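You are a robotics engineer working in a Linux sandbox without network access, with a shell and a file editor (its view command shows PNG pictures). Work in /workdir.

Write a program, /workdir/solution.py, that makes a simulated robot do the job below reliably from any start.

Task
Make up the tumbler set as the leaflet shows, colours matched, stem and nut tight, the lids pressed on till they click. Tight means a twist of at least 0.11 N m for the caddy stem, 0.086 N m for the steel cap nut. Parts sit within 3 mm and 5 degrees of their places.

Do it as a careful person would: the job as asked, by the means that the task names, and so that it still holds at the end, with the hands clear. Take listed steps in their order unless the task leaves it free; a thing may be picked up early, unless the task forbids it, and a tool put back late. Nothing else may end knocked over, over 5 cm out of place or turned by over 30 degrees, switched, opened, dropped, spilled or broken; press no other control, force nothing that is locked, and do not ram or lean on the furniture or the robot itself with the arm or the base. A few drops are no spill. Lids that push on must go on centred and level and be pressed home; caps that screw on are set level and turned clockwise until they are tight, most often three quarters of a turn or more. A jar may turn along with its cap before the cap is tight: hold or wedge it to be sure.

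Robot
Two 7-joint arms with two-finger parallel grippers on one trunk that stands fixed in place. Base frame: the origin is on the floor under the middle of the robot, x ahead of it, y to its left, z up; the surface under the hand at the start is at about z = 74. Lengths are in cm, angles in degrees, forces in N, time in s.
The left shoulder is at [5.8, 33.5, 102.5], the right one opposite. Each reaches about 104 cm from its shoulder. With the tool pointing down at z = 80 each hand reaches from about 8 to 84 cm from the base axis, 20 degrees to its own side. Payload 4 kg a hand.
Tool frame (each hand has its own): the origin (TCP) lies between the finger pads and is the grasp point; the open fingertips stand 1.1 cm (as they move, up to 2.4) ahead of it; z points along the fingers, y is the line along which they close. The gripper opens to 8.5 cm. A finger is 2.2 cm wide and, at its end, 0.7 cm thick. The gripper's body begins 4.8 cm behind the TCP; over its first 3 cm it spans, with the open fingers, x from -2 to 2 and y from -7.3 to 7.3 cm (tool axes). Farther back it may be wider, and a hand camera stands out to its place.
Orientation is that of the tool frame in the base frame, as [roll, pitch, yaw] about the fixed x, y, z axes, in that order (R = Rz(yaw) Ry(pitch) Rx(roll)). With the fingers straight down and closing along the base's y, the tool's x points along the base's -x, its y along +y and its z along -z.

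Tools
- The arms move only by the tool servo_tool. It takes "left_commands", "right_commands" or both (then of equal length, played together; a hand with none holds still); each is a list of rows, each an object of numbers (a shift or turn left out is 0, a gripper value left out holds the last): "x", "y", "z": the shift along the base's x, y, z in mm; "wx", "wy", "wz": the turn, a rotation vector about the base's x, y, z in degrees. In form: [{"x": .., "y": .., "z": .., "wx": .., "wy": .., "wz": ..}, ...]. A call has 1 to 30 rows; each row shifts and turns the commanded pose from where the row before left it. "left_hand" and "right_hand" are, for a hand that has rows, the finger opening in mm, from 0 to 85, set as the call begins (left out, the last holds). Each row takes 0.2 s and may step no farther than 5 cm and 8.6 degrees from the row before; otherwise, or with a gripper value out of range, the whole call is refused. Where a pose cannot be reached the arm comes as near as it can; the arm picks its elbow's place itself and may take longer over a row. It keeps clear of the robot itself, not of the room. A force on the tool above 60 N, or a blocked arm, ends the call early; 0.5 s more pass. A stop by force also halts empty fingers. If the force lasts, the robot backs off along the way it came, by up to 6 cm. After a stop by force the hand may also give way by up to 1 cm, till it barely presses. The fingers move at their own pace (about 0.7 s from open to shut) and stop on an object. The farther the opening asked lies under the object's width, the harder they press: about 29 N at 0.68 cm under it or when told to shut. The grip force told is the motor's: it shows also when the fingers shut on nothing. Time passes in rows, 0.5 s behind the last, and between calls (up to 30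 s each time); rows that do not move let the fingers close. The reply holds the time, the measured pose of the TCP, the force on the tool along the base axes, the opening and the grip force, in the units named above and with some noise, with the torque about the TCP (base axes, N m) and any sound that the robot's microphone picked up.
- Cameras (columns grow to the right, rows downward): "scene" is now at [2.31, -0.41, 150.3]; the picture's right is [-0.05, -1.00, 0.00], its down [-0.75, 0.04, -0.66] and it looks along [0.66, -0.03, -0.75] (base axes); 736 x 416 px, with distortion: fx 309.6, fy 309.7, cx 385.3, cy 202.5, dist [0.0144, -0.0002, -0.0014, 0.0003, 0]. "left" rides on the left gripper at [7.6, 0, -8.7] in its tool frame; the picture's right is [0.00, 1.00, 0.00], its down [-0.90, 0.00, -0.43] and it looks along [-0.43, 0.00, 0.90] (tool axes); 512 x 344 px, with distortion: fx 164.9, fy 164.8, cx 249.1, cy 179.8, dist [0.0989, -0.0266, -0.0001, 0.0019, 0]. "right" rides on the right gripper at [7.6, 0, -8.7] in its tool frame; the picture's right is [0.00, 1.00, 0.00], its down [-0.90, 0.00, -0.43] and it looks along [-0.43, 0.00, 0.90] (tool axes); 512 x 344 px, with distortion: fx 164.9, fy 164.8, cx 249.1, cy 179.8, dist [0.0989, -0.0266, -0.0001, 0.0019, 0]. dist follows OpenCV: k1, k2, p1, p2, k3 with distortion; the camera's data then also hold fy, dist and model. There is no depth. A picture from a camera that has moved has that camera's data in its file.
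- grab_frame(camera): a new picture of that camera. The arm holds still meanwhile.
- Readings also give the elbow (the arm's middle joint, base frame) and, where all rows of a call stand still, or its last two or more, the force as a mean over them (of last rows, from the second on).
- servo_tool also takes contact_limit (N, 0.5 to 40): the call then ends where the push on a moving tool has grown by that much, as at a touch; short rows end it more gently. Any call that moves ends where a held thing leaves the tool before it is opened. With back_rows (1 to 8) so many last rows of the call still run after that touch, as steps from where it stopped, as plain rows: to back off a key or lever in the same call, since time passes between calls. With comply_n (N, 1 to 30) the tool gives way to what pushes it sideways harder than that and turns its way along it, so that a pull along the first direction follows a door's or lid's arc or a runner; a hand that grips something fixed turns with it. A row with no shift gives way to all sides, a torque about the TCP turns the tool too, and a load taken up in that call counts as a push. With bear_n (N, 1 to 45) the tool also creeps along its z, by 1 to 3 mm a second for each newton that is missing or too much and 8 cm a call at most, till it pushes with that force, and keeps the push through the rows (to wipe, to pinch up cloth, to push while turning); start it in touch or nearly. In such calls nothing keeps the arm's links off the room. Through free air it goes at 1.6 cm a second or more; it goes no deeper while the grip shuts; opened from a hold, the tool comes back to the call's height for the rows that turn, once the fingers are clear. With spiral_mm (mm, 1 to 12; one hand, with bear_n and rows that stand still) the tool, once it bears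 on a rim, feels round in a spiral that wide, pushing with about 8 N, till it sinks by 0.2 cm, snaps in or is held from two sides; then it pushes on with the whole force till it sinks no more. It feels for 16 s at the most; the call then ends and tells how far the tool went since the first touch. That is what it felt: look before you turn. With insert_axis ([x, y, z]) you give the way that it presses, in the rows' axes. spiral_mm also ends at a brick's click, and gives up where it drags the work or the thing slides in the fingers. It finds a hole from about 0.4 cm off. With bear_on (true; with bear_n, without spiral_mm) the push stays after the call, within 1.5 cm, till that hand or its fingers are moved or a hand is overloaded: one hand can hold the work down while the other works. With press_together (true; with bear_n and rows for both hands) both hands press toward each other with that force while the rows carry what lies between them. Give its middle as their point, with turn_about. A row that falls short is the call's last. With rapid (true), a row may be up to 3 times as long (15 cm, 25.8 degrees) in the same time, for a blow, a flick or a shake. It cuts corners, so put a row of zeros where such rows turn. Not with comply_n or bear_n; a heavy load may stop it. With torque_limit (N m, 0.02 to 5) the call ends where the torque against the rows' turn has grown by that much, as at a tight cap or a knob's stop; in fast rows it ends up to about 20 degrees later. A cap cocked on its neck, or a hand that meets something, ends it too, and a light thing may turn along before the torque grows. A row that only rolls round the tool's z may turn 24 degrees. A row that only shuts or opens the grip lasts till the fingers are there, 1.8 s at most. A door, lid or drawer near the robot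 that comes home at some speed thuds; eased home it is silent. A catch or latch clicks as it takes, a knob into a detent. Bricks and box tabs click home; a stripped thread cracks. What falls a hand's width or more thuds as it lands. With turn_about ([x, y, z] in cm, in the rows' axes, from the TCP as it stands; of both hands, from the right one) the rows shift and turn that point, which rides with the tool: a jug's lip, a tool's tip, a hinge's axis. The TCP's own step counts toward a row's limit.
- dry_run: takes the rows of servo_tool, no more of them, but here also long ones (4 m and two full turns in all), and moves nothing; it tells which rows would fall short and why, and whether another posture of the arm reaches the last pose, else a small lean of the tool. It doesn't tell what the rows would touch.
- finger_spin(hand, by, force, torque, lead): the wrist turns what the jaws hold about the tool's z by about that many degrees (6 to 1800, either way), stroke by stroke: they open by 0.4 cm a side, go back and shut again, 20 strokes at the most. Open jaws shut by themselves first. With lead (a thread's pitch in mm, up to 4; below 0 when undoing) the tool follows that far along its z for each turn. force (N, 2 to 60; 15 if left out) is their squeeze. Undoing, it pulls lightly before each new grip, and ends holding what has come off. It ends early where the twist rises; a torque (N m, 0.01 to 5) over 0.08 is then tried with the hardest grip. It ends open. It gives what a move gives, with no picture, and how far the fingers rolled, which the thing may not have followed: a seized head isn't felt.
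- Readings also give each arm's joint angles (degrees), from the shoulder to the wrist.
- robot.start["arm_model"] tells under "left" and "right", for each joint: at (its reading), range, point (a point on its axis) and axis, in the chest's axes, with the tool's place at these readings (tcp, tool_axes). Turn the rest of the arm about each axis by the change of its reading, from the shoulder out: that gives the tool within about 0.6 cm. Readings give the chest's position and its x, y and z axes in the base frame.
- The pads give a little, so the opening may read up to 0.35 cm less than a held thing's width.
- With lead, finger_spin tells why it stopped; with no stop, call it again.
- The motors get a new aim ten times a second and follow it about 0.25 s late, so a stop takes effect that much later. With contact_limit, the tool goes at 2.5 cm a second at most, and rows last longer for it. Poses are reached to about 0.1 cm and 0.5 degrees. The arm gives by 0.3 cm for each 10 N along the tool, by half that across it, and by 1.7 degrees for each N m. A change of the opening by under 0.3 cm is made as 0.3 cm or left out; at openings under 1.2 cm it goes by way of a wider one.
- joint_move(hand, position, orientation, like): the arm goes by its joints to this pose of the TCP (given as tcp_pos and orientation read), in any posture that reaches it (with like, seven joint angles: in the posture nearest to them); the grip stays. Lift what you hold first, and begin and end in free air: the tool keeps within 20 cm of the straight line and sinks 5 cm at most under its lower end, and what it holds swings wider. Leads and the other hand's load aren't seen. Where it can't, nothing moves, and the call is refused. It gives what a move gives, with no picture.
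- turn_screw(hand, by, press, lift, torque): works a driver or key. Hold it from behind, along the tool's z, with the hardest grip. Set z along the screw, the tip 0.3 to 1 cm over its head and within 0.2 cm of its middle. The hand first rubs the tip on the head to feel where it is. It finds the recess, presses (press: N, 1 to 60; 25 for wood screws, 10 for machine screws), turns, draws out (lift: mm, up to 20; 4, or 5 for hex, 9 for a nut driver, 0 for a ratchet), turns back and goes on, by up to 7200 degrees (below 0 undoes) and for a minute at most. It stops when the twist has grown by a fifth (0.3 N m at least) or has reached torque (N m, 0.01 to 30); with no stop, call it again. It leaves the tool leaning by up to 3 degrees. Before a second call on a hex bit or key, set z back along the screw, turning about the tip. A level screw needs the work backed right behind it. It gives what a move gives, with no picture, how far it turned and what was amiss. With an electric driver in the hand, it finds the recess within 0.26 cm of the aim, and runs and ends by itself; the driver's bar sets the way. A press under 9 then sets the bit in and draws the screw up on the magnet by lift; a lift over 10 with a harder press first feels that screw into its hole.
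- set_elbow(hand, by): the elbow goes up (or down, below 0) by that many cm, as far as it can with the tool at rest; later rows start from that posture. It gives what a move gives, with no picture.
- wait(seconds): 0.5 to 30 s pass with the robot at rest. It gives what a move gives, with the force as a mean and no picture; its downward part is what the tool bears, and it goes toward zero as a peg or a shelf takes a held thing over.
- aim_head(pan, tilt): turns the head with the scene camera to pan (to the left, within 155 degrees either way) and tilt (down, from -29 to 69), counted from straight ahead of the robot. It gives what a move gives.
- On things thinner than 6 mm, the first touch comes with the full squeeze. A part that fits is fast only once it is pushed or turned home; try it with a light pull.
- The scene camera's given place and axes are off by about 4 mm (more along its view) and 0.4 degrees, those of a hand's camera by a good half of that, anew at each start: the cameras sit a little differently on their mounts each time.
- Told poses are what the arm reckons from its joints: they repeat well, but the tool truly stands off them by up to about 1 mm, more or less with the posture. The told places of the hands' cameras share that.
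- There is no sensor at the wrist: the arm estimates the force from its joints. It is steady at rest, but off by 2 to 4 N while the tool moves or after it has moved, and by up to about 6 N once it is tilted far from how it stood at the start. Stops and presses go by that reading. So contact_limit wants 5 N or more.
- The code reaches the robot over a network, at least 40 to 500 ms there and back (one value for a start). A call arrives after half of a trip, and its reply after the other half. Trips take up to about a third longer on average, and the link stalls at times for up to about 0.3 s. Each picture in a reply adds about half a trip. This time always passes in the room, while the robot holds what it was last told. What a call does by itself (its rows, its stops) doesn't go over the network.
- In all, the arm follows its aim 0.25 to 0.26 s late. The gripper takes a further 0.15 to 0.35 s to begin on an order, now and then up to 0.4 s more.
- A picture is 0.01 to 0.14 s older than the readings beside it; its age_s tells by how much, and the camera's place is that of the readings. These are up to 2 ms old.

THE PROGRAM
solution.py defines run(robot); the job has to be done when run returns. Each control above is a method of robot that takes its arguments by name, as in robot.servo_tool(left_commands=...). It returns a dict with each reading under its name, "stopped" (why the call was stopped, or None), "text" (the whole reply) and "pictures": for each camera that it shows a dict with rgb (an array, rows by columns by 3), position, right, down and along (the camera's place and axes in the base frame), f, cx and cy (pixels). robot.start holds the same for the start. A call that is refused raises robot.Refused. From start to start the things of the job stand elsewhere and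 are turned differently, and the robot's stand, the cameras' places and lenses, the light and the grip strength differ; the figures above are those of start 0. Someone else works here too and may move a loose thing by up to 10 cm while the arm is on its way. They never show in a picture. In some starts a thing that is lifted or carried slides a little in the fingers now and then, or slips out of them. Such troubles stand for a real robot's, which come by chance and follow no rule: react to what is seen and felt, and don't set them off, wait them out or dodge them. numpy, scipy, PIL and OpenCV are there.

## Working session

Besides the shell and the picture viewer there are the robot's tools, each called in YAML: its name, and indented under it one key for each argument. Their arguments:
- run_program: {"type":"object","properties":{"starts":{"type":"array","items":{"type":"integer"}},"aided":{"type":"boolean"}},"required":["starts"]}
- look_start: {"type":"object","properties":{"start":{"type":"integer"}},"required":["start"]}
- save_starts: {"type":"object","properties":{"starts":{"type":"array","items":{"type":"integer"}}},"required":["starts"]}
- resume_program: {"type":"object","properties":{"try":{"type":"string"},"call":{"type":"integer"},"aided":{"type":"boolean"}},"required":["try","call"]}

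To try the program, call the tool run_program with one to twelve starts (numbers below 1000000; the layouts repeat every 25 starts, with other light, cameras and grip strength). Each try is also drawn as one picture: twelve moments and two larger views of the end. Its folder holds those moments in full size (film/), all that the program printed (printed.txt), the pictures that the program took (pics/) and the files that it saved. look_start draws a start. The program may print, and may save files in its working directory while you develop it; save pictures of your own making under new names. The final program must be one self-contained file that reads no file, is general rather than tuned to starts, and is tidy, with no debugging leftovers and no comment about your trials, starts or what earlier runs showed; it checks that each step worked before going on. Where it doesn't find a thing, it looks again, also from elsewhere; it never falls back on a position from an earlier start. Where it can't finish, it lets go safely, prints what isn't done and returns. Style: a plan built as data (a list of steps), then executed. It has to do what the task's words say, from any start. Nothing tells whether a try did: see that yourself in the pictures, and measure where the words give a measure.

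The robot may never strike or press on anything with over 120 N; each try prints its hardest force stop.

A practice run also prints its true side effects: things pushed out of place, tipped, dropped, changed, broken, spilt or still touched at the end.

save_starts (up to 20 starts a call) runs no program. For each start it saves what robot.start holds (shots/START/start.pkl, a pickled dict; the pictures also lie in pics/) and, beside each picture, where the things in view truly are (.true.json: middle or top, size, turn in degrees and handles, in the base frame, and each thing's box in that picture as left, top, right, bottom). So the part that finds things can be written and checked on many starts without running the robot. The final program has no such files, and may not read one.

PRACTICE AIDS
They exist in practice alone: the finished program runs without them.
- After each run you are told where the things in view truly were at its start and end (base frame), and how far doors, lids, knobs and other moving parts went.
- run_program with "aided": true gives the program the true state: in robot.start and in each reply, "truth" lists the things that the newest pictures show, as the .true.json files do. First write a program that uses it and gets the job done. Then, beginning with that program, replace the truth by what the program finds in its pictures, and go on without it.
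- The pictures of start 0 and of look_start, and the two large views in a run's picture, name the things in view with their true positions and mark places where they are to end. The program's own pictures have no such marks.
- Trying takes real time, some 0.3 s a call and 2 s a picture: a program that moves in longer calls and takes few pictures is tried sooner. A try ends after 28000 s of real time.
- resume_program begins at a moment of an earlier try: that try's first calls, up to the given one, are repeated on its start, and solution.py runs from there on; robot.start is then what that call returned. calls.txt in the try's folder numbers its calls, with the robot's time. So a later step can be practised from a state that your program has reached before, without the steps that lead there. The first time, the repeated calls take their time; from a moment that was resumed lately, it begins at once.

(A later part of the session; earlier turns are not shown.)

```bash
cd /workdir && cat src/30_arm.py src/40_room.py src/50_bench.py
```

```text
# ----------------------------------------------------------------------------------------------
# The arms
# ----------------------------------------------------------------------------------------------

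UPPER_ARM, FOREARM, WRIST_TO_TCP = 42.08, 31.43, 31.0
LONGEST_REACH = 72.6
WIDEST_WRIST_BEND, WIDEST_WRIST_TWIST = 110.0, 125.0
USUAL_SWIVEL = 45.0
OPEN = 8.5


def lean_of(hold):
    """How far the hand leans from the axis of a part that has this pose in the tool frame."""
    return math.degrees(math.atan2(-hold.axis[0], -hold.axis[2]))


@dataclass
class Stance:
    """A tool pose with level jaws: the camera lies toward `azimuth`, and the hand leans that way by `lean`."""
    pos: np.ndarray
    azimuth: float
    lean: float

    @classmethod
    def of(cls, pose):
        return cls(pose.pos, math.degrees(math.atan2(pose.rot[0, 1], -pose.rot[1, 1])),
                   math.degrees(math.atan2(-pose.rot[2, 0], -pose.rot[2, 2])))

    @classmethod
    def aimed(cls, point, ahead, azimuth, lean):
        """The stance that has a point on its axis, so far ahead of the TCP."""
        return cls(point - ahead * cls(point, azimuth, lean).pose.axis, azimuth, lean)

    @classmethod
    def holding(cls, hold, pose, azimuth, height=0.0):
        """The stance that gives a held part a pose as nearly as level jaws can, and exactly at a height on its axis."""
        stance = cls(pose.place(UP * height), azimuth, wrap(lean_of(hold) + pose.tilt_toward(azimuth)))
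        return stance.shifted(-stance.pose.rot @ hold.place(UP * height))

    @property
    def pose(self):
        azimuth, lean = math.radians(self.azimuth), math.radians(self.lean)
        out = np.array([math.cos(azimuth), math.sin(azimuth), 0.0])
        return Pose(self.pos, np.array([out * math.cos(lean) - UP * math.sin(lean), [out[1], -out[0], 0.0],
                                        -out * math.sin(lean) - UP * math.cos(lean)]).T)

    @property
    def values(self):
        return np.r_[self.pos, self.azimuth, self.lean]

    def shifted(self, by):
        return replace(self, pos=self.pos + by)

    def raised(self, by):
        return self.shifted(UP * by)

    def line_to(self, other, stride):
        """Stances along the straight way to another, no more than `stride` and 8 degrees apart."""
        shift, swing, tip = other.pos - self.pos, other.azimuth - self.azimuth, other.lean - self.lean
        count = max(1, math.ceil(max(np.linalg.norm(shift) / stride, math.hypot(swing, tip) / min(8.0, 4 * stride))))
        return [Stance(self.pos + share * shift, self.azimuth + share * swing, self.lean + share * tip)
                for share in np.arange(1, count + 1) / count]


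class Chain:
    """The kinematics of one arm."""

    def __init__(self, start, side):
        model, chest = start["arm_model"][side], np.array(start["chest position"], float)
        self.rest, self.limits = np.array(model["at"], float), np.array(model["range"], float)
        self.points, self.axes = np.array(model["point"]) + chest, unit(np.array(model["axis"], float))
        self.tool = Pose(np.array(model["tcp"]) + chest, np.array(model["tool_axes"], float).T)
        self.shoulder = self.points[1]
        self.outward = 1.0 if side == "left" else -1.0

    def forward(self, joints):
        """The tool's pose and the elbow's place at these joint angles, and how the tool moves with each joint."""
        link, points, axes = Pose(np.zeros(3)), [], []
        for point, axis, rot in zip(self.points, self.axes, turn(self.axes * (joints - self.rest)[:, None])):
            points.append(link.place(point))
            axes.append(link.rot @ axis)
            link = link @ Pose(point - rot @ point, rot)
        tool = link @ self.tool
        return tool, points[3], np.vstack([np.cross(axes, tool.pos - np.array(points)).T / 100, np.transpose(axes)])

    def follow(self, joints, stances):
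        """How many of the stances the arm gets through before a joint nears its end or the elbow strays."""
        lowest, highest = np.minimum(self.limits[:, 0] + 4, joints), np.maximum(self.limits[:, 1] - 4, joints)
        for count, stance in enumerate(stances):
            goal = stance.pose
            for _ in range(5):
                tool, elbow, rates = self.forward(joints)
                miss = np.r_[(goal.pos - tool.pos) / 100, Rotation.from_matrix(goal.rot @ tool.rot.T).as_rotvec()]
                change = np.degrees(rates.T @ np.linalg.solve(rates @ rates.T + 1e-6 * np.eye(6), miss))
                joints = joints + change * min(1.0, 8 / max(abs(change).max(), 1e-9))
                if abs(change).max() < 2:
                    break
            strayed = count > 8 and np.linalg.norm(elbow - self.posture(goal)[0]) > 14
            if strayed or abs(change).max() > 4 or np.any(joints < lowest - 0.5) or np.any(joints > highest + 0.5):
                return count
        return len(stances)

    def posture(self, pose):
        """Where the elbow and the wrist are at a tool pose, with the elbow swung outward as usual."""
        wrist = pose.pos - WRIST_TO_TCP * pose.axis
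        span, line = np.linalg.norm(wrist - self.shoulder), unit(wrist - self.shoulder)
        along = (span ** 2 + UPPER_ARM ** 2 - FOREARM ** 2) / (2 * span)
        across = turn(-line * self.outward * USUAL_SWIVEL) @ unit(UP - line * line[2])
        return self.shoulder + along * line + math.sqrt(max(UPPER_ARM ** 2 - along ** 2, 0)) * across, wrist

    def ease(self, stance):
        """How far a stance lies within the arm's reach and the wrist's bend and twist, in cm; below zero it is out."""
        pose = stance.pose
        elbow, wrist = self.posture(pose)
        forearm, span = unit(wrist - elbow), np.linalg.norm(wrist - self.shoulder)
        bend = angle_between(forearm, pose.axis)
        twist = angle_between(*(line - forearm * (line @ forearm) for line in (self.shoulder - elbow, pose.axis)))
        return min(LONGEST_REACH - span, span - 32, (WIDEST_WRIST_BEND - bend) / 2, (bend - 18) / 2,
                   (WIDEST_WRIST_TWIST - twist) / 2)

    def roll(self, stance):
        """The angle of the last joint at a stance."""
        pose = stance.pose
        elbow, wrist = self.posture(pose)
        hinge = np.cross(wrist - elbow, pose.axis) @ pose.rot
        return math.degrees(math.atan2(-self.outward * hinge[0], -hinge[1]))


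@dataclass
class Hand:
    """A gripper at an opening; `load` is the part that it holds, and `hold` that part's pose in the tool frame."""
    chain: Chain
    width: float
    load: Part = None
    hold: Pose = None


class Link:
    """The robot's controls, with its newest readings."""

    def __init__(self, robot):
        self.robot, self.readings = robot, dict(robot.start)

    def call(self, control, **arguments):
        try:
            reply = getattr(self.robot, control)(**arguments)
        except self.robot.Refused as refusal:
            raise Trouble(f"{control} was refused: {refusal}") from None
        self.readings.update(reply)
        return reply

    def picture(self, camera):
        return self.call("grab_frame", camera=camera)["pictures"][camera]


class Arm:
    """One arm with its gripper and camera."""

    def __init__(self, link, side):
        self.link, self.side = link, side
        self.chain = Chain(link.robot.start, side)
        self.aim = self.pose
        self.seat = self.pose.inverse() @ View(link.robot.start["pictures"][side]).told
        self.mount = self.balance = self.load = self.hold = self.held_width = None

    def read(self, name):
        return np.array(self.link.readings[f"{self.side}_{name}"], float)

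    @property
    def pose(self):
        return Pose(self.read("tcp_pos"), Rotation.from_euler("xyz", self.read("orientation"), degrees=True).as_matrix())

    @property
    def stance(self):
        return Stance.of(self.pose)

    @property
    def width(self):
        return float(self.read("width"))

    @property
    def hand(self):
        return Hand(self.chain, self.width, self.load, self.hold)

    def near_turn(self, stance):
        """The stance, with its azimuth counted the short way round from the present one."""
        now = Stance.of(self.aim).azimuth
        return replace(stance, azimuth=now + wrap(stance.azimuth - now))

    def servo(self, rows, **options):
        """Send rows to the arm, and notice if what it holds has left the fingers."""
        reply = self.link.call("servo_tool", **{f"{self.side}_commands": rows}, **options)
        if reply["stopped"] or "bear_n" in options:
            self.aim = self.pose
        if self.load and ("left the tool" in reply["text"] or self.width < self.held_width - 0.7):
            part, self.load = self.load, None
            part.pose = self.pose @ self.hold
            part.lose()
            raise Trouble(f"the {part.name} slipped out of the fingers")
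        return reply

    def play(self, stances, **options):
        """Send the tool through the stances, one row each; returns the last reply."""
        for first in range(0, len(stances), 30):
            rows = []
            for stance in stances[first:first + 30]:
                goal = stance.pose
                twist = Rotation.from_matrix(goal.rot @ self.aim.rot.T).as_rotvec(degrees=True)
                values = np.round(np.r_[10 * (goal.pos - self.aim.pos), twist], 4)
                rows.append(dict(zip(("x", "y", "z", "wx", "wy", "wz"), values.tolist())))
                self.aim = goal
            reply = self.servo(rows, **options)
            if reply["stopped"] or np.linalg.norm(self.pose.pos - self.aim.pos) > 1.5:
                self.aim = self.pose
                break
        return reply

    def sweep(self, corners):
        """Go through free air from corner to corner, putting the elbow back in its place whenever it strays."""
        stances = [stance for first, second in zip(corners, corners[1:])
                   for stance in first.line_to(second, 2.5 if self.load else 3.5) + [second]]
        while stances:
            self.tidy_elbow()
            count = min(max(self.chain.follow(self.read("joint angles"), stances), 2), len(stances))
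            stopped = self.play(stances[:count])["stopped"]
            if stopped or np.linalg.norm(self.pose.pos - stances[count - 1].pos) > 1.5:
                raise Trouble(f"the {self.side} hand did not get through: {stopped or 'out of reach'}")
            stances = stances[count:]
        self.tidy_elbow()

    def glide(self, goal, stride=2.0, **options):
        """Move straight to a stance."""
        return self.play(Stance.of(self.aim).line_to(self.near_turn(goal), stride), **options)

    def stay(self, rows, **options):
        """Rows that stand still."""
        return self.servo([{"x": 0.0}] * rows, **options)

    def spin(self, by, **options):
        """Turn the tool about the upright through its TCP; above zero is anticlockwise from above."""
        count = math.ceil(abs(by) / 8)
        for first in range(0, count, 30):
            if self.servo([{"wz": float(by / count)}] * min(30, count - first), **options)["stopped"]:
                break
        self.aim = self.pose

    def rise(self, by):
        """Go straight up, also after a press, which leaves the arm's own aim lower than the tool."""
        goal = Stance.of(self.aim).raised(by)
        self.glide(goal, 0.8)
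        self.aim = self.pose
        if self.aim.pos[2] < goal.pos[2] - 0.3:
            self.glide(goal, 0.8)

    def settle(self, goal, within=0.06):
        """Come to rest on a stance in free air, as exactly as the joints allow."""
        for _ in range(3):
            goal = self.near_turn(goal)
            self.play(Stance.of(self.aim).line_to(goal, 1.5) + [goal] * 3)
            if np.linalg.norm(self.pose.pos - goal.pos) < within:
                return
            self.aim = self.pose
        if np.linalg.norm(self.pose.pos - goal.pos) > 0.5:
            raise Trouble(f"the {self.side} hand does not get to its place")

    def jaws(self, width):
        """Set the opening and wait for the fingers."""
        return self.stay(1, **{f"{self.side}_hand": float(np.clip(10 * width, 0, 85))})

    def swing_to(self, stance, joints):
        """Go by the joints to a stance, in the posture nearest to the given one."""
        orientation = Rotation.from_matrix(stance.pose.rot).as_euler("xyz", degrees=True)
        self.link.call("joint_move", hand=self.side, position=stance.pos.tolist(), orientation=orientation.tolist(),
                       like=[float(angle) for angle in joints])
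        self.aim = self.pose

    def tidy_elbow(self):
        rise = self.chain.posture(self.pose)[0][2] - self.read("elbow")[2]
        if abs(rise) > 3.0:
            self.link.call("set_elbow", hand=self.side, by=float(rise))
            self.aim = self.pose

    def look(self):
        view = View(self.link.picture(self.side), self.mount, balance=self.balance)
        view.hand = (view.told @ self.seat.inverse(), self.width)
        if self.load:
            self.load.pose = view.hand[0] @ self.hold
        return view


# ----------------------------------------------------------------------------------------------
# Keeping clear of things
# ----------------------------------------------------------------------------------------------

BOX_CORNERS = grid([0, 1], [0, 1], [0, 1])
LEAFLET = grid([83.5], np.arange(-24.0, 22, 2), np.arange(2.0, 36, 2)) @ [[1, 0, 0], [0, 1, 0], [0.3, 0, 1]] + UP * TABLE
WIDE_BERTH = 1.8
STANCE_METRIC = np.array([1, 1, 1, 0.12, 0.25])


class Room:
    """What a hand has to keep clear of: points on the things that stand about, and the surfaces under them."""

    def __init__(self, things, trays, caddy):
        self.things, self.trays, self.caddy = things, trays, caddy
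        rims = [tray.place(square_outline(TRAY_HALF, 0.8)) for tray in trays]
        self.points = np.concatenate([thing.skin() for thing in things] + rims + [LEAFLET])

    def floor(self, places):
        heights = floor_at(places, self.trays)
        if self.caddy.pose:
            heights[abs(self.caddy.pose.local(places)[:, :2]).max(axis=1) < CADDY_HALF + 0.3] = CADDY_TOP
        return heights

    def hand_gap(self, stance, width):
        """How far the hand is from the nearest thing (3 at most), and how high above the surface under it."""
        pose, boxes = stance.pose, hand_boxes(width)
        points = pose.local(self.points)
        points = points[np.all((points > boxes.min(axis=(0, 1)) - 3) & (points < boxes.max(axis=(0, 1)) + 3), axis=1)]
        outside = np.maximum(np.maximum(boxes[:, 0] - points[:, None], points[:, None] - boxes[:, 1]), 0)
        corners = pose.place(boxes[:, BOX_CORNERS, [0, 1, 2]].reshape(-1, 3))
        return np.linalg.norm(outside, axis=2).min(initial=3.0), np.min(corners[:, 2] - self.floor(corners))

    def part_gap(self, part):
        """How far a part is from the nearest thing or surface."""
        points = part.pose.local(self.points)
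        gaps = [np.hypot(np.maximum(flat(points) - radius, 0),
                         np.maximum(abs(points[:, 2] - (top + bottom) / 2) - (top - bottom) / 2, 0)).min()
                for radius, bottom, top in part.shape.sections]
        rims = np.concatenate(part.hulls(0))
        return min(*gaps, np.min(rims[:, 2] - self.floor(rims)))

    def gap(self, hand, stance):
        """How far a hand, with what it holds, would be from everything."""
        gaps = self.hand_gap(stance, hand.width)
        return min(*gaps, self.part_gap(replace(hand.load, pose=stance.pose @ hand.hold)) if hand.load else 3.0)

    def in_sight(self, points, eye):
        """The share of the points that nothing hides from the eye."""
        return 1 - np.mean(np.any([thing.blocks(thing.pose.local(points), thing.pose.local(eye), 0.0)
                                   for thing in self.things], axis=0))

    def route(self, hand, start, goal):
        """The corners of a free way between two stances, or None.

        An empty hand likes to travel high; a loaded one keeps low and over the table, where a fall does least harm.
        """
        chain = hand.chain
        swing = chain.outward * (chain.roll(start) - chain.roll(goal))
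        ends = (start, replace(goal, azimuth=start.azimuth + swing + wrap(goal.azimuth - start.azimuth - swing)))
        gaps = [self.gap(hand, end) for end in ends]
        least_ease = min(0.0, chain.ease(start) - 0.1)
        nearest = min(TABLE_FRONT + 3.5, start.pos[0] - 0.5, goal.pos[0] - 0.5) if hand.load else 35.0

        def free(stance):
            apart = [np.linalg.norm((stance.values - end.values) * STANCE_METRIC) for end in ends]
            berth = min(WIDE_BERTH, *(gap - 0.2 + 0.08 * way for gap, way in zip(gaps, apart)))
            return (stance.pos[0] > nearest and chain.ease(stance) > least_ease
                    and (abs(chain.roll(stance)) < 168 or apart[0] < 1.5) and self.gap(hand, stance) > berth)

        def burden(stance):
            strain = 1 + 0.2 * max(2 - chain.ease(stance), 0)
            if hand.load:
                return strain + 0.04 * (stance.pos[2] - TABLE) + 0.15 * max(TABLE_FRONT + 9 - stance.pos[0], 0)
            return strain + 0.15 * max(92 - stance.pos[2], 0)

        def passable(first, second):
            return all(map(free, middle_first(stances[first].line_to(stances[second], 1.2))))

        for count, spread in ((250, 8), (900, 14)):
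            stances = list(ends) + [stance for stance in waypoints(*ends, count, spread) if free(stance)]
            places = np.array([stance.values for stance in stances]) * STANCE_METRIC
            burdens = np.array([burden(stance) for stance in stances])
            lengths = np.linalg.norm(places - places[:, None], axis=2)
            order = cheapest_way(lengths * (burdens + burdens[:, None]) / 2 + 2, passable)
            if order:
                return [stances[index] for index in order]
        return None


def waypoints(start, goal, count, spread):
    """Stances that a way may pass: straight above its ends, and scattered about and above the line between them."""
    random = np.random.default_rng(0)
    shares = np.clip(random.uniform(-0.4, 1.4, (count, 1)) + random.normal(0, 0.25, (count, 2)), 0, 1)
    values = start.values + shares[:, [0, 0, 0, 1, 1]] * (goal.values - start.values)
    scatter = random.normal(size=(count, 5)) * [1, 0.7, 1.6, 2, 0] * random.uniform(1, spread, (count, 1))
    scatter[:, 2] = abs(scatter[:, 2])
    values[:, 4] *= random.choice([1, 1, 0.5, 0], count)
    return [end.raised(rise) for end in (start, goal) for rise in (2, 4, 7, 10, 14, 19)] + [
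        Stance(row[:3], row[3], row[4]) for row in values + scatter]


def middle_first(items):
    """The items in an order that samples the whole list early."""
    return [items[index - 1] for index in sorted(range(1, len(items) + 1), key=lambda index: -(index & -index))]


def cheapest_way(costs, passable):
    """A cheap chain of points from point 0 to point 1 whose links are passable, or None."""
    passable = cache(passable)
    near = costs <= np.sort(costs, axis=1)[:, :14].max(axis=1)
    near[:2] = True
    links = np.where(near | near.T, costs, np.inf)
    while True:
        total, before = dijkstra(links, indices=1, return_predecessors=True)
        if not np.isfinite(total[0]):
            return None
        order = [0]
        while order[-1] != 1:
            order.append(int(before[order[-1]]))
        blocked = next((link for link in zip(order, order[1:]) if not passable(*link)), None)
        if blocked is None:
            break
        links[blocked] = links[blocked[::-1]] = np.inf
    for index in range(len(order) - 2, 0, -1):
        first, middle, last = order[index - 1:index + 2]
        if costs[first, last] < costs[first, middle] + costs[middle, last] and passable(first, last):
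            del order[index]
    return order


# ----------------------------------------------------------------------------------------------
# What is known of the table
# ----------------------------------------------------------------------------------------------

class Bench:
    """The caddy, the trays and the parts, where they were last seen; a part that is not found has no pose."""

    def __init__(self):
        self.caddy, self.trays = Caddy(None), {}
        self.parts = [Part(kind, colour) for kind in ("tumbler", "boot", "lid") for colour in COLOURS]
        self.parts += [Part("stem", "wood"), Part("grip", "brown")] + [Part("holder", "wood") for _ in COLOURS]
        self.parts += [Part("straw", "steel") for _ in COLOURS] + [Part("nut", "steel"), Part("pin", "steel")]

    def of_kind(self, kind):
        return [part for part in self.parts if part.kind == kind]

    def part(self, kind, colour=None):
        return next(part for part in self.of_kind(kind) if colour in (None, part.colour))

    def things(self, *but):
        return [thing for thing in [self.caddy] + self.parts if thing.pose is not None and thing not in but]

    def loose(self, *but):
        """The parts that stand or lie about."""
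        return self.things(self.caddy, *self.caddy.parts, *but)

    def lost(self):
        return [part for part in self.parts if part.pose is None and part.last_seen is not None]

    def coloured(self):
        """Everything that accounts for some colour in a picture."""
        rims = [Band("wood", tray.place(square_outline(TRAY_HALF, 0.8)), TRAY_RIM - TABLE) for tray in self.trays.values()]
        return self.things() + self.caddy.rings + rims

    def room(self, *but):
        return Room(self.things(*but), list(self.trays.values()), self.caddy)

    def fill_stands(self):
        """As the kit comes, a straw stands in each holder and the stem on a pin."""
        for straw, holder in zip(self.of_kind("straw"), self.of_kind("holder")):
            straw.pose = holder.pose
        self.part("pin").pose = self.part("stem").pose

    def search(self, view):
        """Look anywhere in a view for the coloured parts that have not been seen yet."""
        unseen = [part for part in self.parts if part.pose is None and part.last_seen is None and part.colour in TINTS]
        spot_all(view, unseen, list(self.trays.values()), self.things())

    def spot_nut(self, view):
        pose, score = spot(view, self.part("nut"), list(self.trays.values()), self.things())
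        self.part("nut").pose = pose if score > 0.8 else None

    def spot_near(self, view, part, within):
        """Where a standing part shows best near its place, how well, and the other things that count in the view."""
        others = [thing for thing in self.things(part) if flat(thing.pose.pos - part.pose.pos) > 1.0]
        return *spot(view, part, list(self.trays.values()), others, part.pose.pos, within), others

    def sighted(self, view, part, within=1.2, needed=0.55):
        """How well the outline of a standing part fits near its place, where it is then put; 0 if it does not show."""
        pose, score, others = self.spot_near(view, part, within)
        if not score > needed:
            return 0.0
        fit = measure([view], part, pose, others=others, search=0.6)
        part.pose = fit.pose if fit.good else pose
        return max(fit.support, 0.01)

    def note_moves(self, view, *but):
        """Follow any coloured part that a view shows to have left its place; one near by that has gone is lost."""
        for part in self.loose(*but):
            if part.colour in TINTS and part.kind != "holder" and not part.studied:
                score = self.spot_near(view, part, 1.2)[1]
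                if score < 0.3 and not self.sighted(view, part, 11.0, 0.8):
                    LOG("gone?", part.name, round(score, 2), round(flat(part.pose.pos - view.eye)), low=True)
                    if part.colour in COLOURS and flat(part.pose.pos - view.eye) < 20:
                        part.lose()

    def caddy_sighted(self, view):
        """Whether the caddy, with what is fitted to it, shows at or near its place; if so it is measured anew."""
        caddy, others = self.caddy, self.loose()
        for shift, step, swing in ((0.3, 0.1, 2), (1.8, 0.2, 24)):
            near = steps(shift, step)
            changes = grid(near, near, [0], [0], [0], steps(swing, 2))
            fit = measure([view], caddy, best_match([view], caddy, caddy.pose, changes, others=others)[0], LYING_FLAT, others)
            LOG("caddy", len(caddy.parts), fit.pose.pos - caddy.pose.pos, round(fit.pose.yaw, 1), round(fit.support, 2), fit.points, low=fit.support < 0.7)
            caddy.missed = not (fit.support > (0.6 if len(caddy.parts) > 3 else 0.75) and fit.points > 40)
            if not caddy.missed:
                caddy.move_to(fit.pose)
                break
        return not caddy.missed
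```

```bash
cd /workdir && sed -n 1,400p src/60_job.py
```

```text
# ----------------------------------------------------------------------------------------------
# How the parts are handled
# ----------------------------------------------------------------------------------------------

@dataclass(frozen=True)
class Fitting:
    """How a kind of part is held and where it goes.

    The jaws take it by `diameter`, which may `give`, between the heights `lowest` and `top`, with one of the `leans`.
    When fitted, its foot is `seat` above the caddy's top, having gone `depth` into or over the part of the kind
    `base`. Until it is screwed or pressed home, it stands `proud` of its seat.
    """
    diameter: float
    lowest: float
    top: float
    leans: tuple
    seat: float
    depth: float
    base: str = None
    proud: float = 0.0
    give: float = 0.0

    def hold_at(self, height, bite, lean):
        """The part's pose in the tool frame when the fingertips go `bite` past a height on its axis."""
        return Stance.aimed(UP * height, tip_reach(self.diameter) - bite, 0, lean).pose.inverse()

    def hold(self, lean):
        """The usual hold at a lean."""
        tips = self.lowest + 1.1 * abs(math.sin(math.radians(lean)))
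        bite = min(1.5, (self.top - tips) / 2 / math.cos(math.radians(lean)))
        return self.hold_at(tips + bite * math.cos(math.radians(lean)), bite, lean)

    def odd_holds(self, part):
        """Holds from all sides that have enough of the part between the pads, each with its worth."""
        _, bottom, top = max(part.shape.sections)
        core, skin = UP * np.arange(bottom + 0.05, top, 0.1)[:, None], replace(part, pose=Pose(np.zeros(3))).skin()
        heights, tip = {max((bottom + top) / 2, top - down) for down in (2, 4)}, tip_reach(self.diameter)
        widest = 180 if part.pose.tilt > 110 else 110
        for height, bite, lean in grid(sorted(heights), [1.3, 0.9, 0.5, 0.1, -0.35], steps(widest, 10)):
            hold = self.hold_at(height, bite, lean)
            along, _, ahead = hold.place(core).T
            pinched = 0.1 * np.sum((abs(along) < 1.0) & (ahead < tip - 0.15) & (ahead > tip - 3))
            if pinched > 0.45 and hold.place(skin)[:, 2].min() > -4.3:
                yield min(pinched, 1.6) + 0.6 * bite - abs(lean) / 60 - height / 30, hold


FITTINGS = {
    "stem": Fitting(1.8, 11.7, 15.0, (0, 8, 15, 25), -0.1, 1.2, proud=0.5),
    "grip": Fitting(4.4, 0.3, 1.8, (0, 10, 20), 14.9, 2.9, "stem"),
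    "nut": Fitting(1.94, 0.4, 1.3, (0,), 16.7, 1.1, "stem", proud=0.6),
    "boot": Fitting(5.0, 1.2, 2.6, (12, 18, 24), -1.0, 1.0, give=1.6),
    "tumbler": Fitting(4.2, 6.5, 9.5, (10, 18, 26, 0), -0.6, 2.2, "boot"),
    "lid": Fitting(4.4, 0.65, 1.7, (0, 8, 15, 22), 8.2, 0.7, "tumbler", proud=0.1),
    "straw": Fitting(1.2, 11.0, 14.2, (20, 10, 30, 0, -10, 40, 50), -0.1, 10.0, "lid"),
}
SLENDER = {"stem": "pin", "straw": "holder"}  # the parts that do not stand by themselves, and what they come in
THREADS = {"stem": (0.125, 1330), "nut": (0.1, 2030)}  # pitch, and the degrees for which the thread surely runs free
SCREW_PRESS = 8.0
STROKE, LONG_STEP, SHORT_STEP = 270.0, 90.0, 16.0
LID_PRESSES = (20, 30, 38, 45)
PRESSING_WIDTH = 1.3
MISSES = ((0, 0), (0, 0), (-0.15, 0), (0.15, 0), (0, 0.15), (0, -0.15), (-0.33, 0), (0.33, 0))  # along and across the pads
SLACK = 1.8
LIFT = 4.0
HOVER = 1.5
CLEAR_HEIGHT = 90.0
ELBOW_ROOM = 14.0
PARKED = (42.0, 52.0, 104.0)
PARKED_JOINTS = (-75, 34, -79, 89, 33, 84, 130)
USUAL_ROLL = 130.0
WORKING_X = 58.0
CALIBRATION_VIEWS = ((12, 0, 5), (5, 0, 30), (7, 55, 10), (7, 110, 0))


def reaches(room, arm, stances, width, rise, target, roll=USUAL_ROLL):
    """Those of the stances to which a hand can come down by `rise`, as (merit, stance), the best first.

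    A good one has room round the hand and within its reach, shows the target to the camera, and is near the `roll`.
    """
    found = []
    for stance in stances:
        ease = min(arm.chain.ease(stance), arm.chain.ease(stance.raised(rise + 1)))
        if ease > 0 and abs(arm.chain.roll(stance)) < 162 and abs(stance.lean) < 85:
            gaps = np.array([room.hand_gap(stance.raised(height), width) for height in np.linspace(0, rise, 4)])
            gap, above_floor = gaps.min(axis=0)
            if gap > 0.3 and above_floor > 0.12:
                sight = room.in_sight(target + 2 * ring(8), stance.raised(rise).pose.place(arm.seat.pos))
                found.append((min(gap, 1.6) + 0.15 * min(ease, 4) + sight - abs(arm.chain.roll(stance) - roll) / 700,
                              stance))
    return sorted(found, key=lambda entry: -entry[0])


def landing_tilt(part, hold):
    """How far from upright a held part is set down, to spare the hand a steep lean.

    It is little enough for the part to drop onto its foot; but a part that is held by its foot is laid on its side.
    """
    lean, (foot, _, _) = lean_of(hold), part.shape.sections[0]
    safe = 0.0 if part.kind in SLENDER else 0.45 * math.degrees(math.atan2(foot, part.shape.height / 2))
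    tilt = np.clip(abs(lean) - 32, 0, safe) if abs(lean) < 115 else np.clip(abs(lean) - 40, 75, 100)
    return -math.copysign(tilt, lean)


class Job:
    def __init__(self, robot):
        self.link = Link(robot)
        self.arms = [Arm(self.link, side) for side in ("left", "right")]
        self.bench = Bench()
        self.turned = {kind: 0.0 for kind in THREADS}

    # -- moving about

    def way(self, arm, choices, rise):
        """The corners of a free way to `rise` above the first of the stances that a hand can get to, or None."""
        room, goals = self.bench.room(arm.load), [stance.raised(rise) for stance in choices]
        goals = [goal for goal in goals if arm.chain.ease(goal) > 0 and abs(arm.chain.roll(goal)) < 166]
        return next(filter(None, (room.route(arm.hand, Stance.of(arm.aim), goal) for goal in goals[:4])), None)

    def go(self, arm, choices, rise=0.0):
        """Take a hand to `rise` above the first of the stances that it can get to; returns that stance."""
        for other in self.arms:
            if other is not arm:
                self.park(other)
        corners = self.way(arm, choices, rise)
        LOG("route", arm.side, corners and [c.values.round().astype(int).tolist() for c in corners])
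        if corners is None:
            raise Trouble(f"the {arm.side} hand finds no free way")
        arm.sweep(corners)
        arm.settle(corners[-1], within=0.3)
        return arm.near_turn(corners[-1].raised(-rise))

    def park(self, arm):
        """Take a hand aside, out of the other's way and the scene camera's view."""
        parked = Stance(np.array(PARKED) * [1, arm.chain.outward, 1], 180 + 45 * arm.chain.outward, 0)
        if arm.read("joint angles")[1] > 0:
            if np.linalg.norm(arm.pose.pos - parked.pos) < 3:
                return
            corners = self.bench.room(arm.load).route(arm.hand, Stance.of(arm.aim), parked)
            if corners:
                return arm.sweep(corners)
        if arm.pose.pos[2] < 99:
            raise Trouble(f"the {arm.side} hand finds no way aside")
        arm.swing_to(parked, PARKED_JOINTS)

    def nearest_arm(self, place):
        return min(self.arms, key=lambda arm: flat(arm.pose.pos - place))

    # -- looking over the table

    def scene_view(self):
        for arm in self.arms:
            self.park(arm)
        return View(self.link.picture("scene"))

    def survey(self):
        """Take in the whole table from the head."""
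        bench = self.bench = Bench()
        view = self.scene_view()
        caddy = find_caddy(view)
        if caddy is None:
            raise Trouble("the caddy is not to be seen")
        bench.caddy.pose = caddy.pose
        bench.caddy.colours = ring_colours(view, bench.caddy)
        for arm in self.arms:
            tray = find_tray(view, bench.caddy, arm.chain.outward)
            if tray:
                bench.trays[arm.side] = tray
        bench.search(view)
        bench.fill_stands()

    def calibrate(self, arm):
        """Find how the hand's camera sits on its mount, from several views of the caddy's rings."""
        caddy, views = self.bench.caddy, []
        inward = unit((arm.chain.shoulder - caddy.pose.pos) * [1, 1, 0])
        for height, swing, lean in CALIBRATION_VIEWS:
            self.go(arm, [Stance(caddy.pose.pos + back * inward + UP * height, 180 + arm.chain.outward * swing, lean)
                          for back in (2, 5, 8, 11)])
            views.append(arm.look())
        fit = measure_mount(views, caddy)
        LOG("calibrate", arm.side, fit.pose.pos - caddy.pose.pos, round(fit.support, 2))
        if fit.support < 0.8:
            raise Trouble("the caddy's rings are not where they were seen")
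        arm.mount, arm.balance = views[0].told.inverse() @ views[0].pose, views[0].balance
        return Pose(np.r_[fit.pose.pos[:2], CADDY_TOP], turn(UP * fit.pose.yaw))

    def look_down(self, arm, y):
        """A view of the table from high above a place along it."""
        self.go(arm, [Stance(np.array([x, y, 100.0]), 180 + 15 * arm.chain.outward, 12) for x in (63, 58, 53)])
        return arm.look()

    def look_over(self, arm):
        """Look down on an arm's side of the table and place what stands there."""
        bench = self.bench
        tray = bench.trays.get(arm.side)
        middle = tray.pos[1] if tray else bench.caddy.pose.pos[1] + 28 * arm.chain.outward
        view = self.look_down(arm, middle)
        tray = find_tray(view, bench.caddy, arm.chain.outward)
        if tray:
            bench.trays[arm.side] = tray
        for part in bench.loose():
            if part.kind not in ("straw", "pin") and not part.studied and abs(part.pose.pos[1] - middle) < 30:
                bench.sighted(view, part, 1.8)
        bench.note_moves(view)
        bench.search(view)
        return view

    def get_bearings(self):
        """Find the kit, calibrate the hand cameras on it, and draw the caddy near."""
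        left, right = self.arms
        self.survey()
        bench, pose = self.bench, self.calibrate(right)
        shift = pose.pos - bench.caddy.pose.pos
        for part in bench.loose():
            part.pose = part.pose.shifted(shift)
        bench.trays = {side: tray.shifted(shift) for side, tray in bench.trays.items()}
        bench.caddy.pose = pose
        view = self.look_over(right)
        bench.fill_stands()
        bench.spot_nut(view)
        self.draw_caddy_near(right)
        self.calibrate(left)
        self.look_over(left)
        LOG("missing", [part.name for part in bench.parts if part.pose is None])

    def check_caddy(self, arm):
        view = arm.look()
        if not self.bench.caddy_sighted(view):
            raise Trouble("the caddy is not where it was")
        return view

    def draw_caddy_near(self, arm):
        """Pinch the wood between the near wells and slide the caddy to where the hands reach over it upright."""
        caddy = self.bench.caddy

        def pinch():
            return Stance.aimed(caddy.pose.place([-4.4, 0, -0.7]), tip_reach(4.1), 180 + caddy.pose.yaw, lean)

        if caddy.pose.pos[0] < WORKING_X + 1.5:
            return
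        lean = 20 if caddy.parts else 0
        arm.jaws(5.3)
        self.go(arm, [pinch()], LIFT)
        self.check_caddy(arm)
        stance, shift = pinch(), np.array([WORKING_X - caddy.pose.pos[0], 0, 0])
        arm.settle(stance.raised(1.5), 0.15)
        arm.glide(stance, 0.5, contact_limit=8)
        arm.jaws(3.3)
        arm.glide(stance.shifted(shift), 0.8)
        arm.jaws(5.3)
        caddy.move_to(caddy.pose.shifted(shift))
        arm.settle(stance.shifted(shift).raised(5), 0.3)
        self.check_caddy(arm)

    # -- finding what has gone from its place

    def lookouts(self, part):
        """Views of the table: from above where a part was last seen, over each side, and from the head."""
        if part.last_seen is not None:
            yield self.look_down(self.nearest_arm(part.last_seen), part.last_seen[1])
        for arm in self.arms:
            yield self.look_over(arm)
        yield self.scene_view()

    def study(self, part, place):
        """Look at a place from three sides and measure the part there, however it lies; returns whether it is there."""
        bench, room, height = self.bench, self.bench.room(), max(part.shape.height + 3, 8)

        def stances(arm, side):
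            found = reaches(room, arm, [Stance.aimed(place, (height + more) / math.cos(math.radians(lean)), side + swing, lean)
                                        for more, swing, lean in grid([0, 5, 10], steps(30, 15), steps(30, 15))], OPEN, 0, place)
            found.sort(key=lambda entry: entry[1].pos[2] / 15 + abs(entry[1].lean - 10) / 80 - entry[0])
            return [stance for _, stance in found]

        arm, sides = max(((arm, list(filter(None, (stances(arm, side) for side in (180, 180 + 120 * arm.chain.outward, 180 - 120 * arm.chain.outward)))))
                          for arm in self.arms if not arm.load),
                         key=lambda entry: len(entry[1]) - flat(entry[0].pose.pos - place) / 200)
        if len(sides) < 2:
            return False
        views = []
        for choices in sides:
            self.go(arm, choices)
            if not views:
                arm.jaws(OPEN)
            views.append(arm.look())
        poses = poses_by_colour(views, part, bench.coloured(), place) + [Pose(place)]
        fit = measure_anyhow(views, part, poses, bench.things())
        LOG("study", part.name, place, fit.pose.place(UP * part.shape.height / 2), fit.pose.axis, round(fit.support, 2), fit.points, low=True)
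        if fit.good:
            part.pose, part.studied = fit.pose, True
            if part.kind == "grip" and fit.pose.tilt > 90:
                part.pose = fit.pose @ Pose(UP * part.shape.height, turn([180, 0, 0]))
        return fit.good

    def find(self, part, seat=None):
        """Look for a part that has no pose: on its seat if it was last seen over that, then wherever its colour shows."""
        bench, tried = self.bench, []
        if seat is not None and part.last_seen is not None and flat(part.last_seen - seat) < 2 and self.study(part, seat):
            return
        for view in self.lookouts(part):
            bench.note_moves(view)
            if part.kind == "nut":
                bench.spot_nut(view)
            for place in islice(patches(view, part, bench.coloured()), 2):
                if part.pose is None and all(flat(place - other) > 3 for other in tried):
                    tried.append(place)
                    self.study(part, place)
            if part.pose:
                return

    def find_caddy_again(self):
        bench = self.bench
        arm = next((arm for arm in self.arms if arm.load), self.nearest_arm(bench.caddy.pose.pos))
        view = self.look_down(arm, bench.caddy.pose.pos[1])
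        if not bench.caddy_sighted(view):
            before, found = bench.caddy.pose, find_caddy(view)
            bench.caddy.move_to(found.pose if found else before)
            if not bench.caddy_sighted(view):
                bench.caddy.move_to(before)
                raise Trouble("the caddy is not to be found")

    # -- picking up and putting down

    def reachable(self, arm, part, stances, pose, rise, roll):
        """Those of the stances from which a hand can take or leave a part at a pose, as (merit, stance), the best first."""
        fitting = FITTINGS[part.kind]
        stacked = [other for other in self.bench.parts if other.pose and flat(other.pose.pos - pose.pos) < 1.0]
        return reaches(self.bench.room(part, *stacked), arm, stances, fitting.diameter + SLACK, rise,
                       pose.place(UP * min(fitting.top, rise)), roll)

    def takings(self, arm, part, hold, pose, roll=USUAL_ROLL):
        """The reachable stances that get a hold on a part, with the jaws across its axis."""
        bearing = math.degrees(math.atan2(pose.axis[1], pose.axis[0]))
        stances = [Stance.holding(hold, pose, bearing + swing, -hold.pos @ hold.axis) for swing in range(0, 360, 10)
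                   if abs(math.sin(math.radians(swing))) * flat(pose.axis) < 0.14]
        return stances and self.reachable(arm, part, stances, pose, LIFT, roll)

    def leavings(self, arm, part, hold, place, rise, tilt=0.0, roll=USUAL_ROLL):
        """The reachable stances in which a held part touches down on a place."""
        stances = [Stance.holding(hold, part.shape.resting(place, azimuth, tilt), azimuth) for azimuth in range(0, 360, 10)]
        return self.reachable(arm, part, stances, Pose(place), rise, roll)

    def landings(self, arm, part, hold):
        """The free spots on which a hand can set a part down, each with its stances there."""
        tilt = landing_tilt(part, hold)
        spots = self.free_spots(part, part.shape.height / 2 if abs(tilt) > 45 else 0)
        for spot in spots[:20] + spots[20::6]:
            leaving = self.leavings(arm, part, hold, spot, LIFT if part.kind in SLENDER else HOVER, tilt)
            if len(leaving) > 1:
                yield spot, [stance for _, stance in leaving]

    def free_spots(self, part, reach):
        """Level places with room for a part, or for a thing of some reach, those handiest for both arms first."""
        bench, room, reach = self.bench, self.bench.room(part), max(reach, part.shape.radius)
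        if part.kind in SLENDER:
            return [stand.pose.pos for stand in bench.of_kind(SLENDER[part.kind]) if stand.pose and
                    all(flat(other.pose.pos - stand.pose.pos) > 1 for other in bench.loose(part, stand))]
        spots = grid(np.arange(52.0, 76, 2), bench.caddy.pose.pos[1] + np.arange(-36.0, 37, 2), [0])
        spots[:, 2] = room.floor(spots)
        level = np.all([room.floor(spots + (reach + 1.5) * spoke) == spots[:, 2] for spoke in ring(12)], axis=0)
        tall = room.points[room.points[:, 2] > TRAY_RIM + 0.1]
        return sorted((spot for spot in spots[level & (spots[:, 2] < CADDY_TOP)]
                       if flat(tall - spot).min() > reach + 2.5 and flat(room.points - spot).min() > reach + 1.5),
                      key=lambda spot: max(flat(spot - arm.chain.shoulder) for arm in self.arms))

    def can_carry(self, arm, part, hold, take, leave):
        hand = Hand(arm.chain, FITTINGS[part.kind].diameter, part, hold)
        return self.bench.room(part).route(hand, take.raised(LIFT), leave) is not None

    def choose_grasp(self, part, pose, goal, rise):
        """The arm, the usual hold and its stances that take a part from a pose to `rise` above a place; or None."""
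        fitting, choices = FITTINGS[part.kind], []
        for arm in self.arms:
            for rank, hold in enumerate(map(fitting.hold, fitting.leans)):
                leaving = self.leavings(arm, part, hold, goal, rise)
                taking = leaving and self.takings(arm, part, hold, pose, arm.chain.roll(leaving[0][1]))
                if len(taking) > 1 and len(leaving) > 1:
                    choices.append((0.12 * rank - taking[1][0] - leaving[1][0], arm, hold, taking, leaving[0][1]))
        for _, arm, hold, taking, leave in sorted(choices, key=lambda choice: choice[0])[:4]:
            if self.can_carry(arm, part, hold, taking[0][1], leave.raised(rise)):
                return arm, hold, [stance for _, stance in taking]
        return None

    def choose_detour(self, part, goal, rise):
        """The arm, any hold and its stances that take a part to a free spot, or a slender one to the goal; or None."""
        fitting = FITTINGS[part.kind]
        for holds in ([(-lean / 80, fitting.hold(lean)) for lean in (0, 10, 20, 30)], fitting.odd_holds(part)):
            choices = [(worth + taking[0][0] - abs(taking[0][1].lean) / 90, arm, hold, taking) for worth, hold in holds
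                       for arm in self.arms if (taking := self.takings(arm, part, hold, part.pose))]
            for _, arm, hold, taking in sorted(choices, key=lambda choice: -choice[0])[:40]:
                if part.kind in SLENDER:
                    ends = [stance.raised(rise) for _, stance in self.leavings(arm, part, hold, goal, rise)[:2]]
                else:
                    ends = (leaving[0].raised(HOVER) for _, leaving in islice(self.landings(arm, part, hold), 2))
                if any(self.can_carry(arm, part, hold, taking[0][1], end) for end in ends):
                    return arm, hold, [stance for _, stance in taking]
        return None

    def sight_before_taking(self, arm, part):
```

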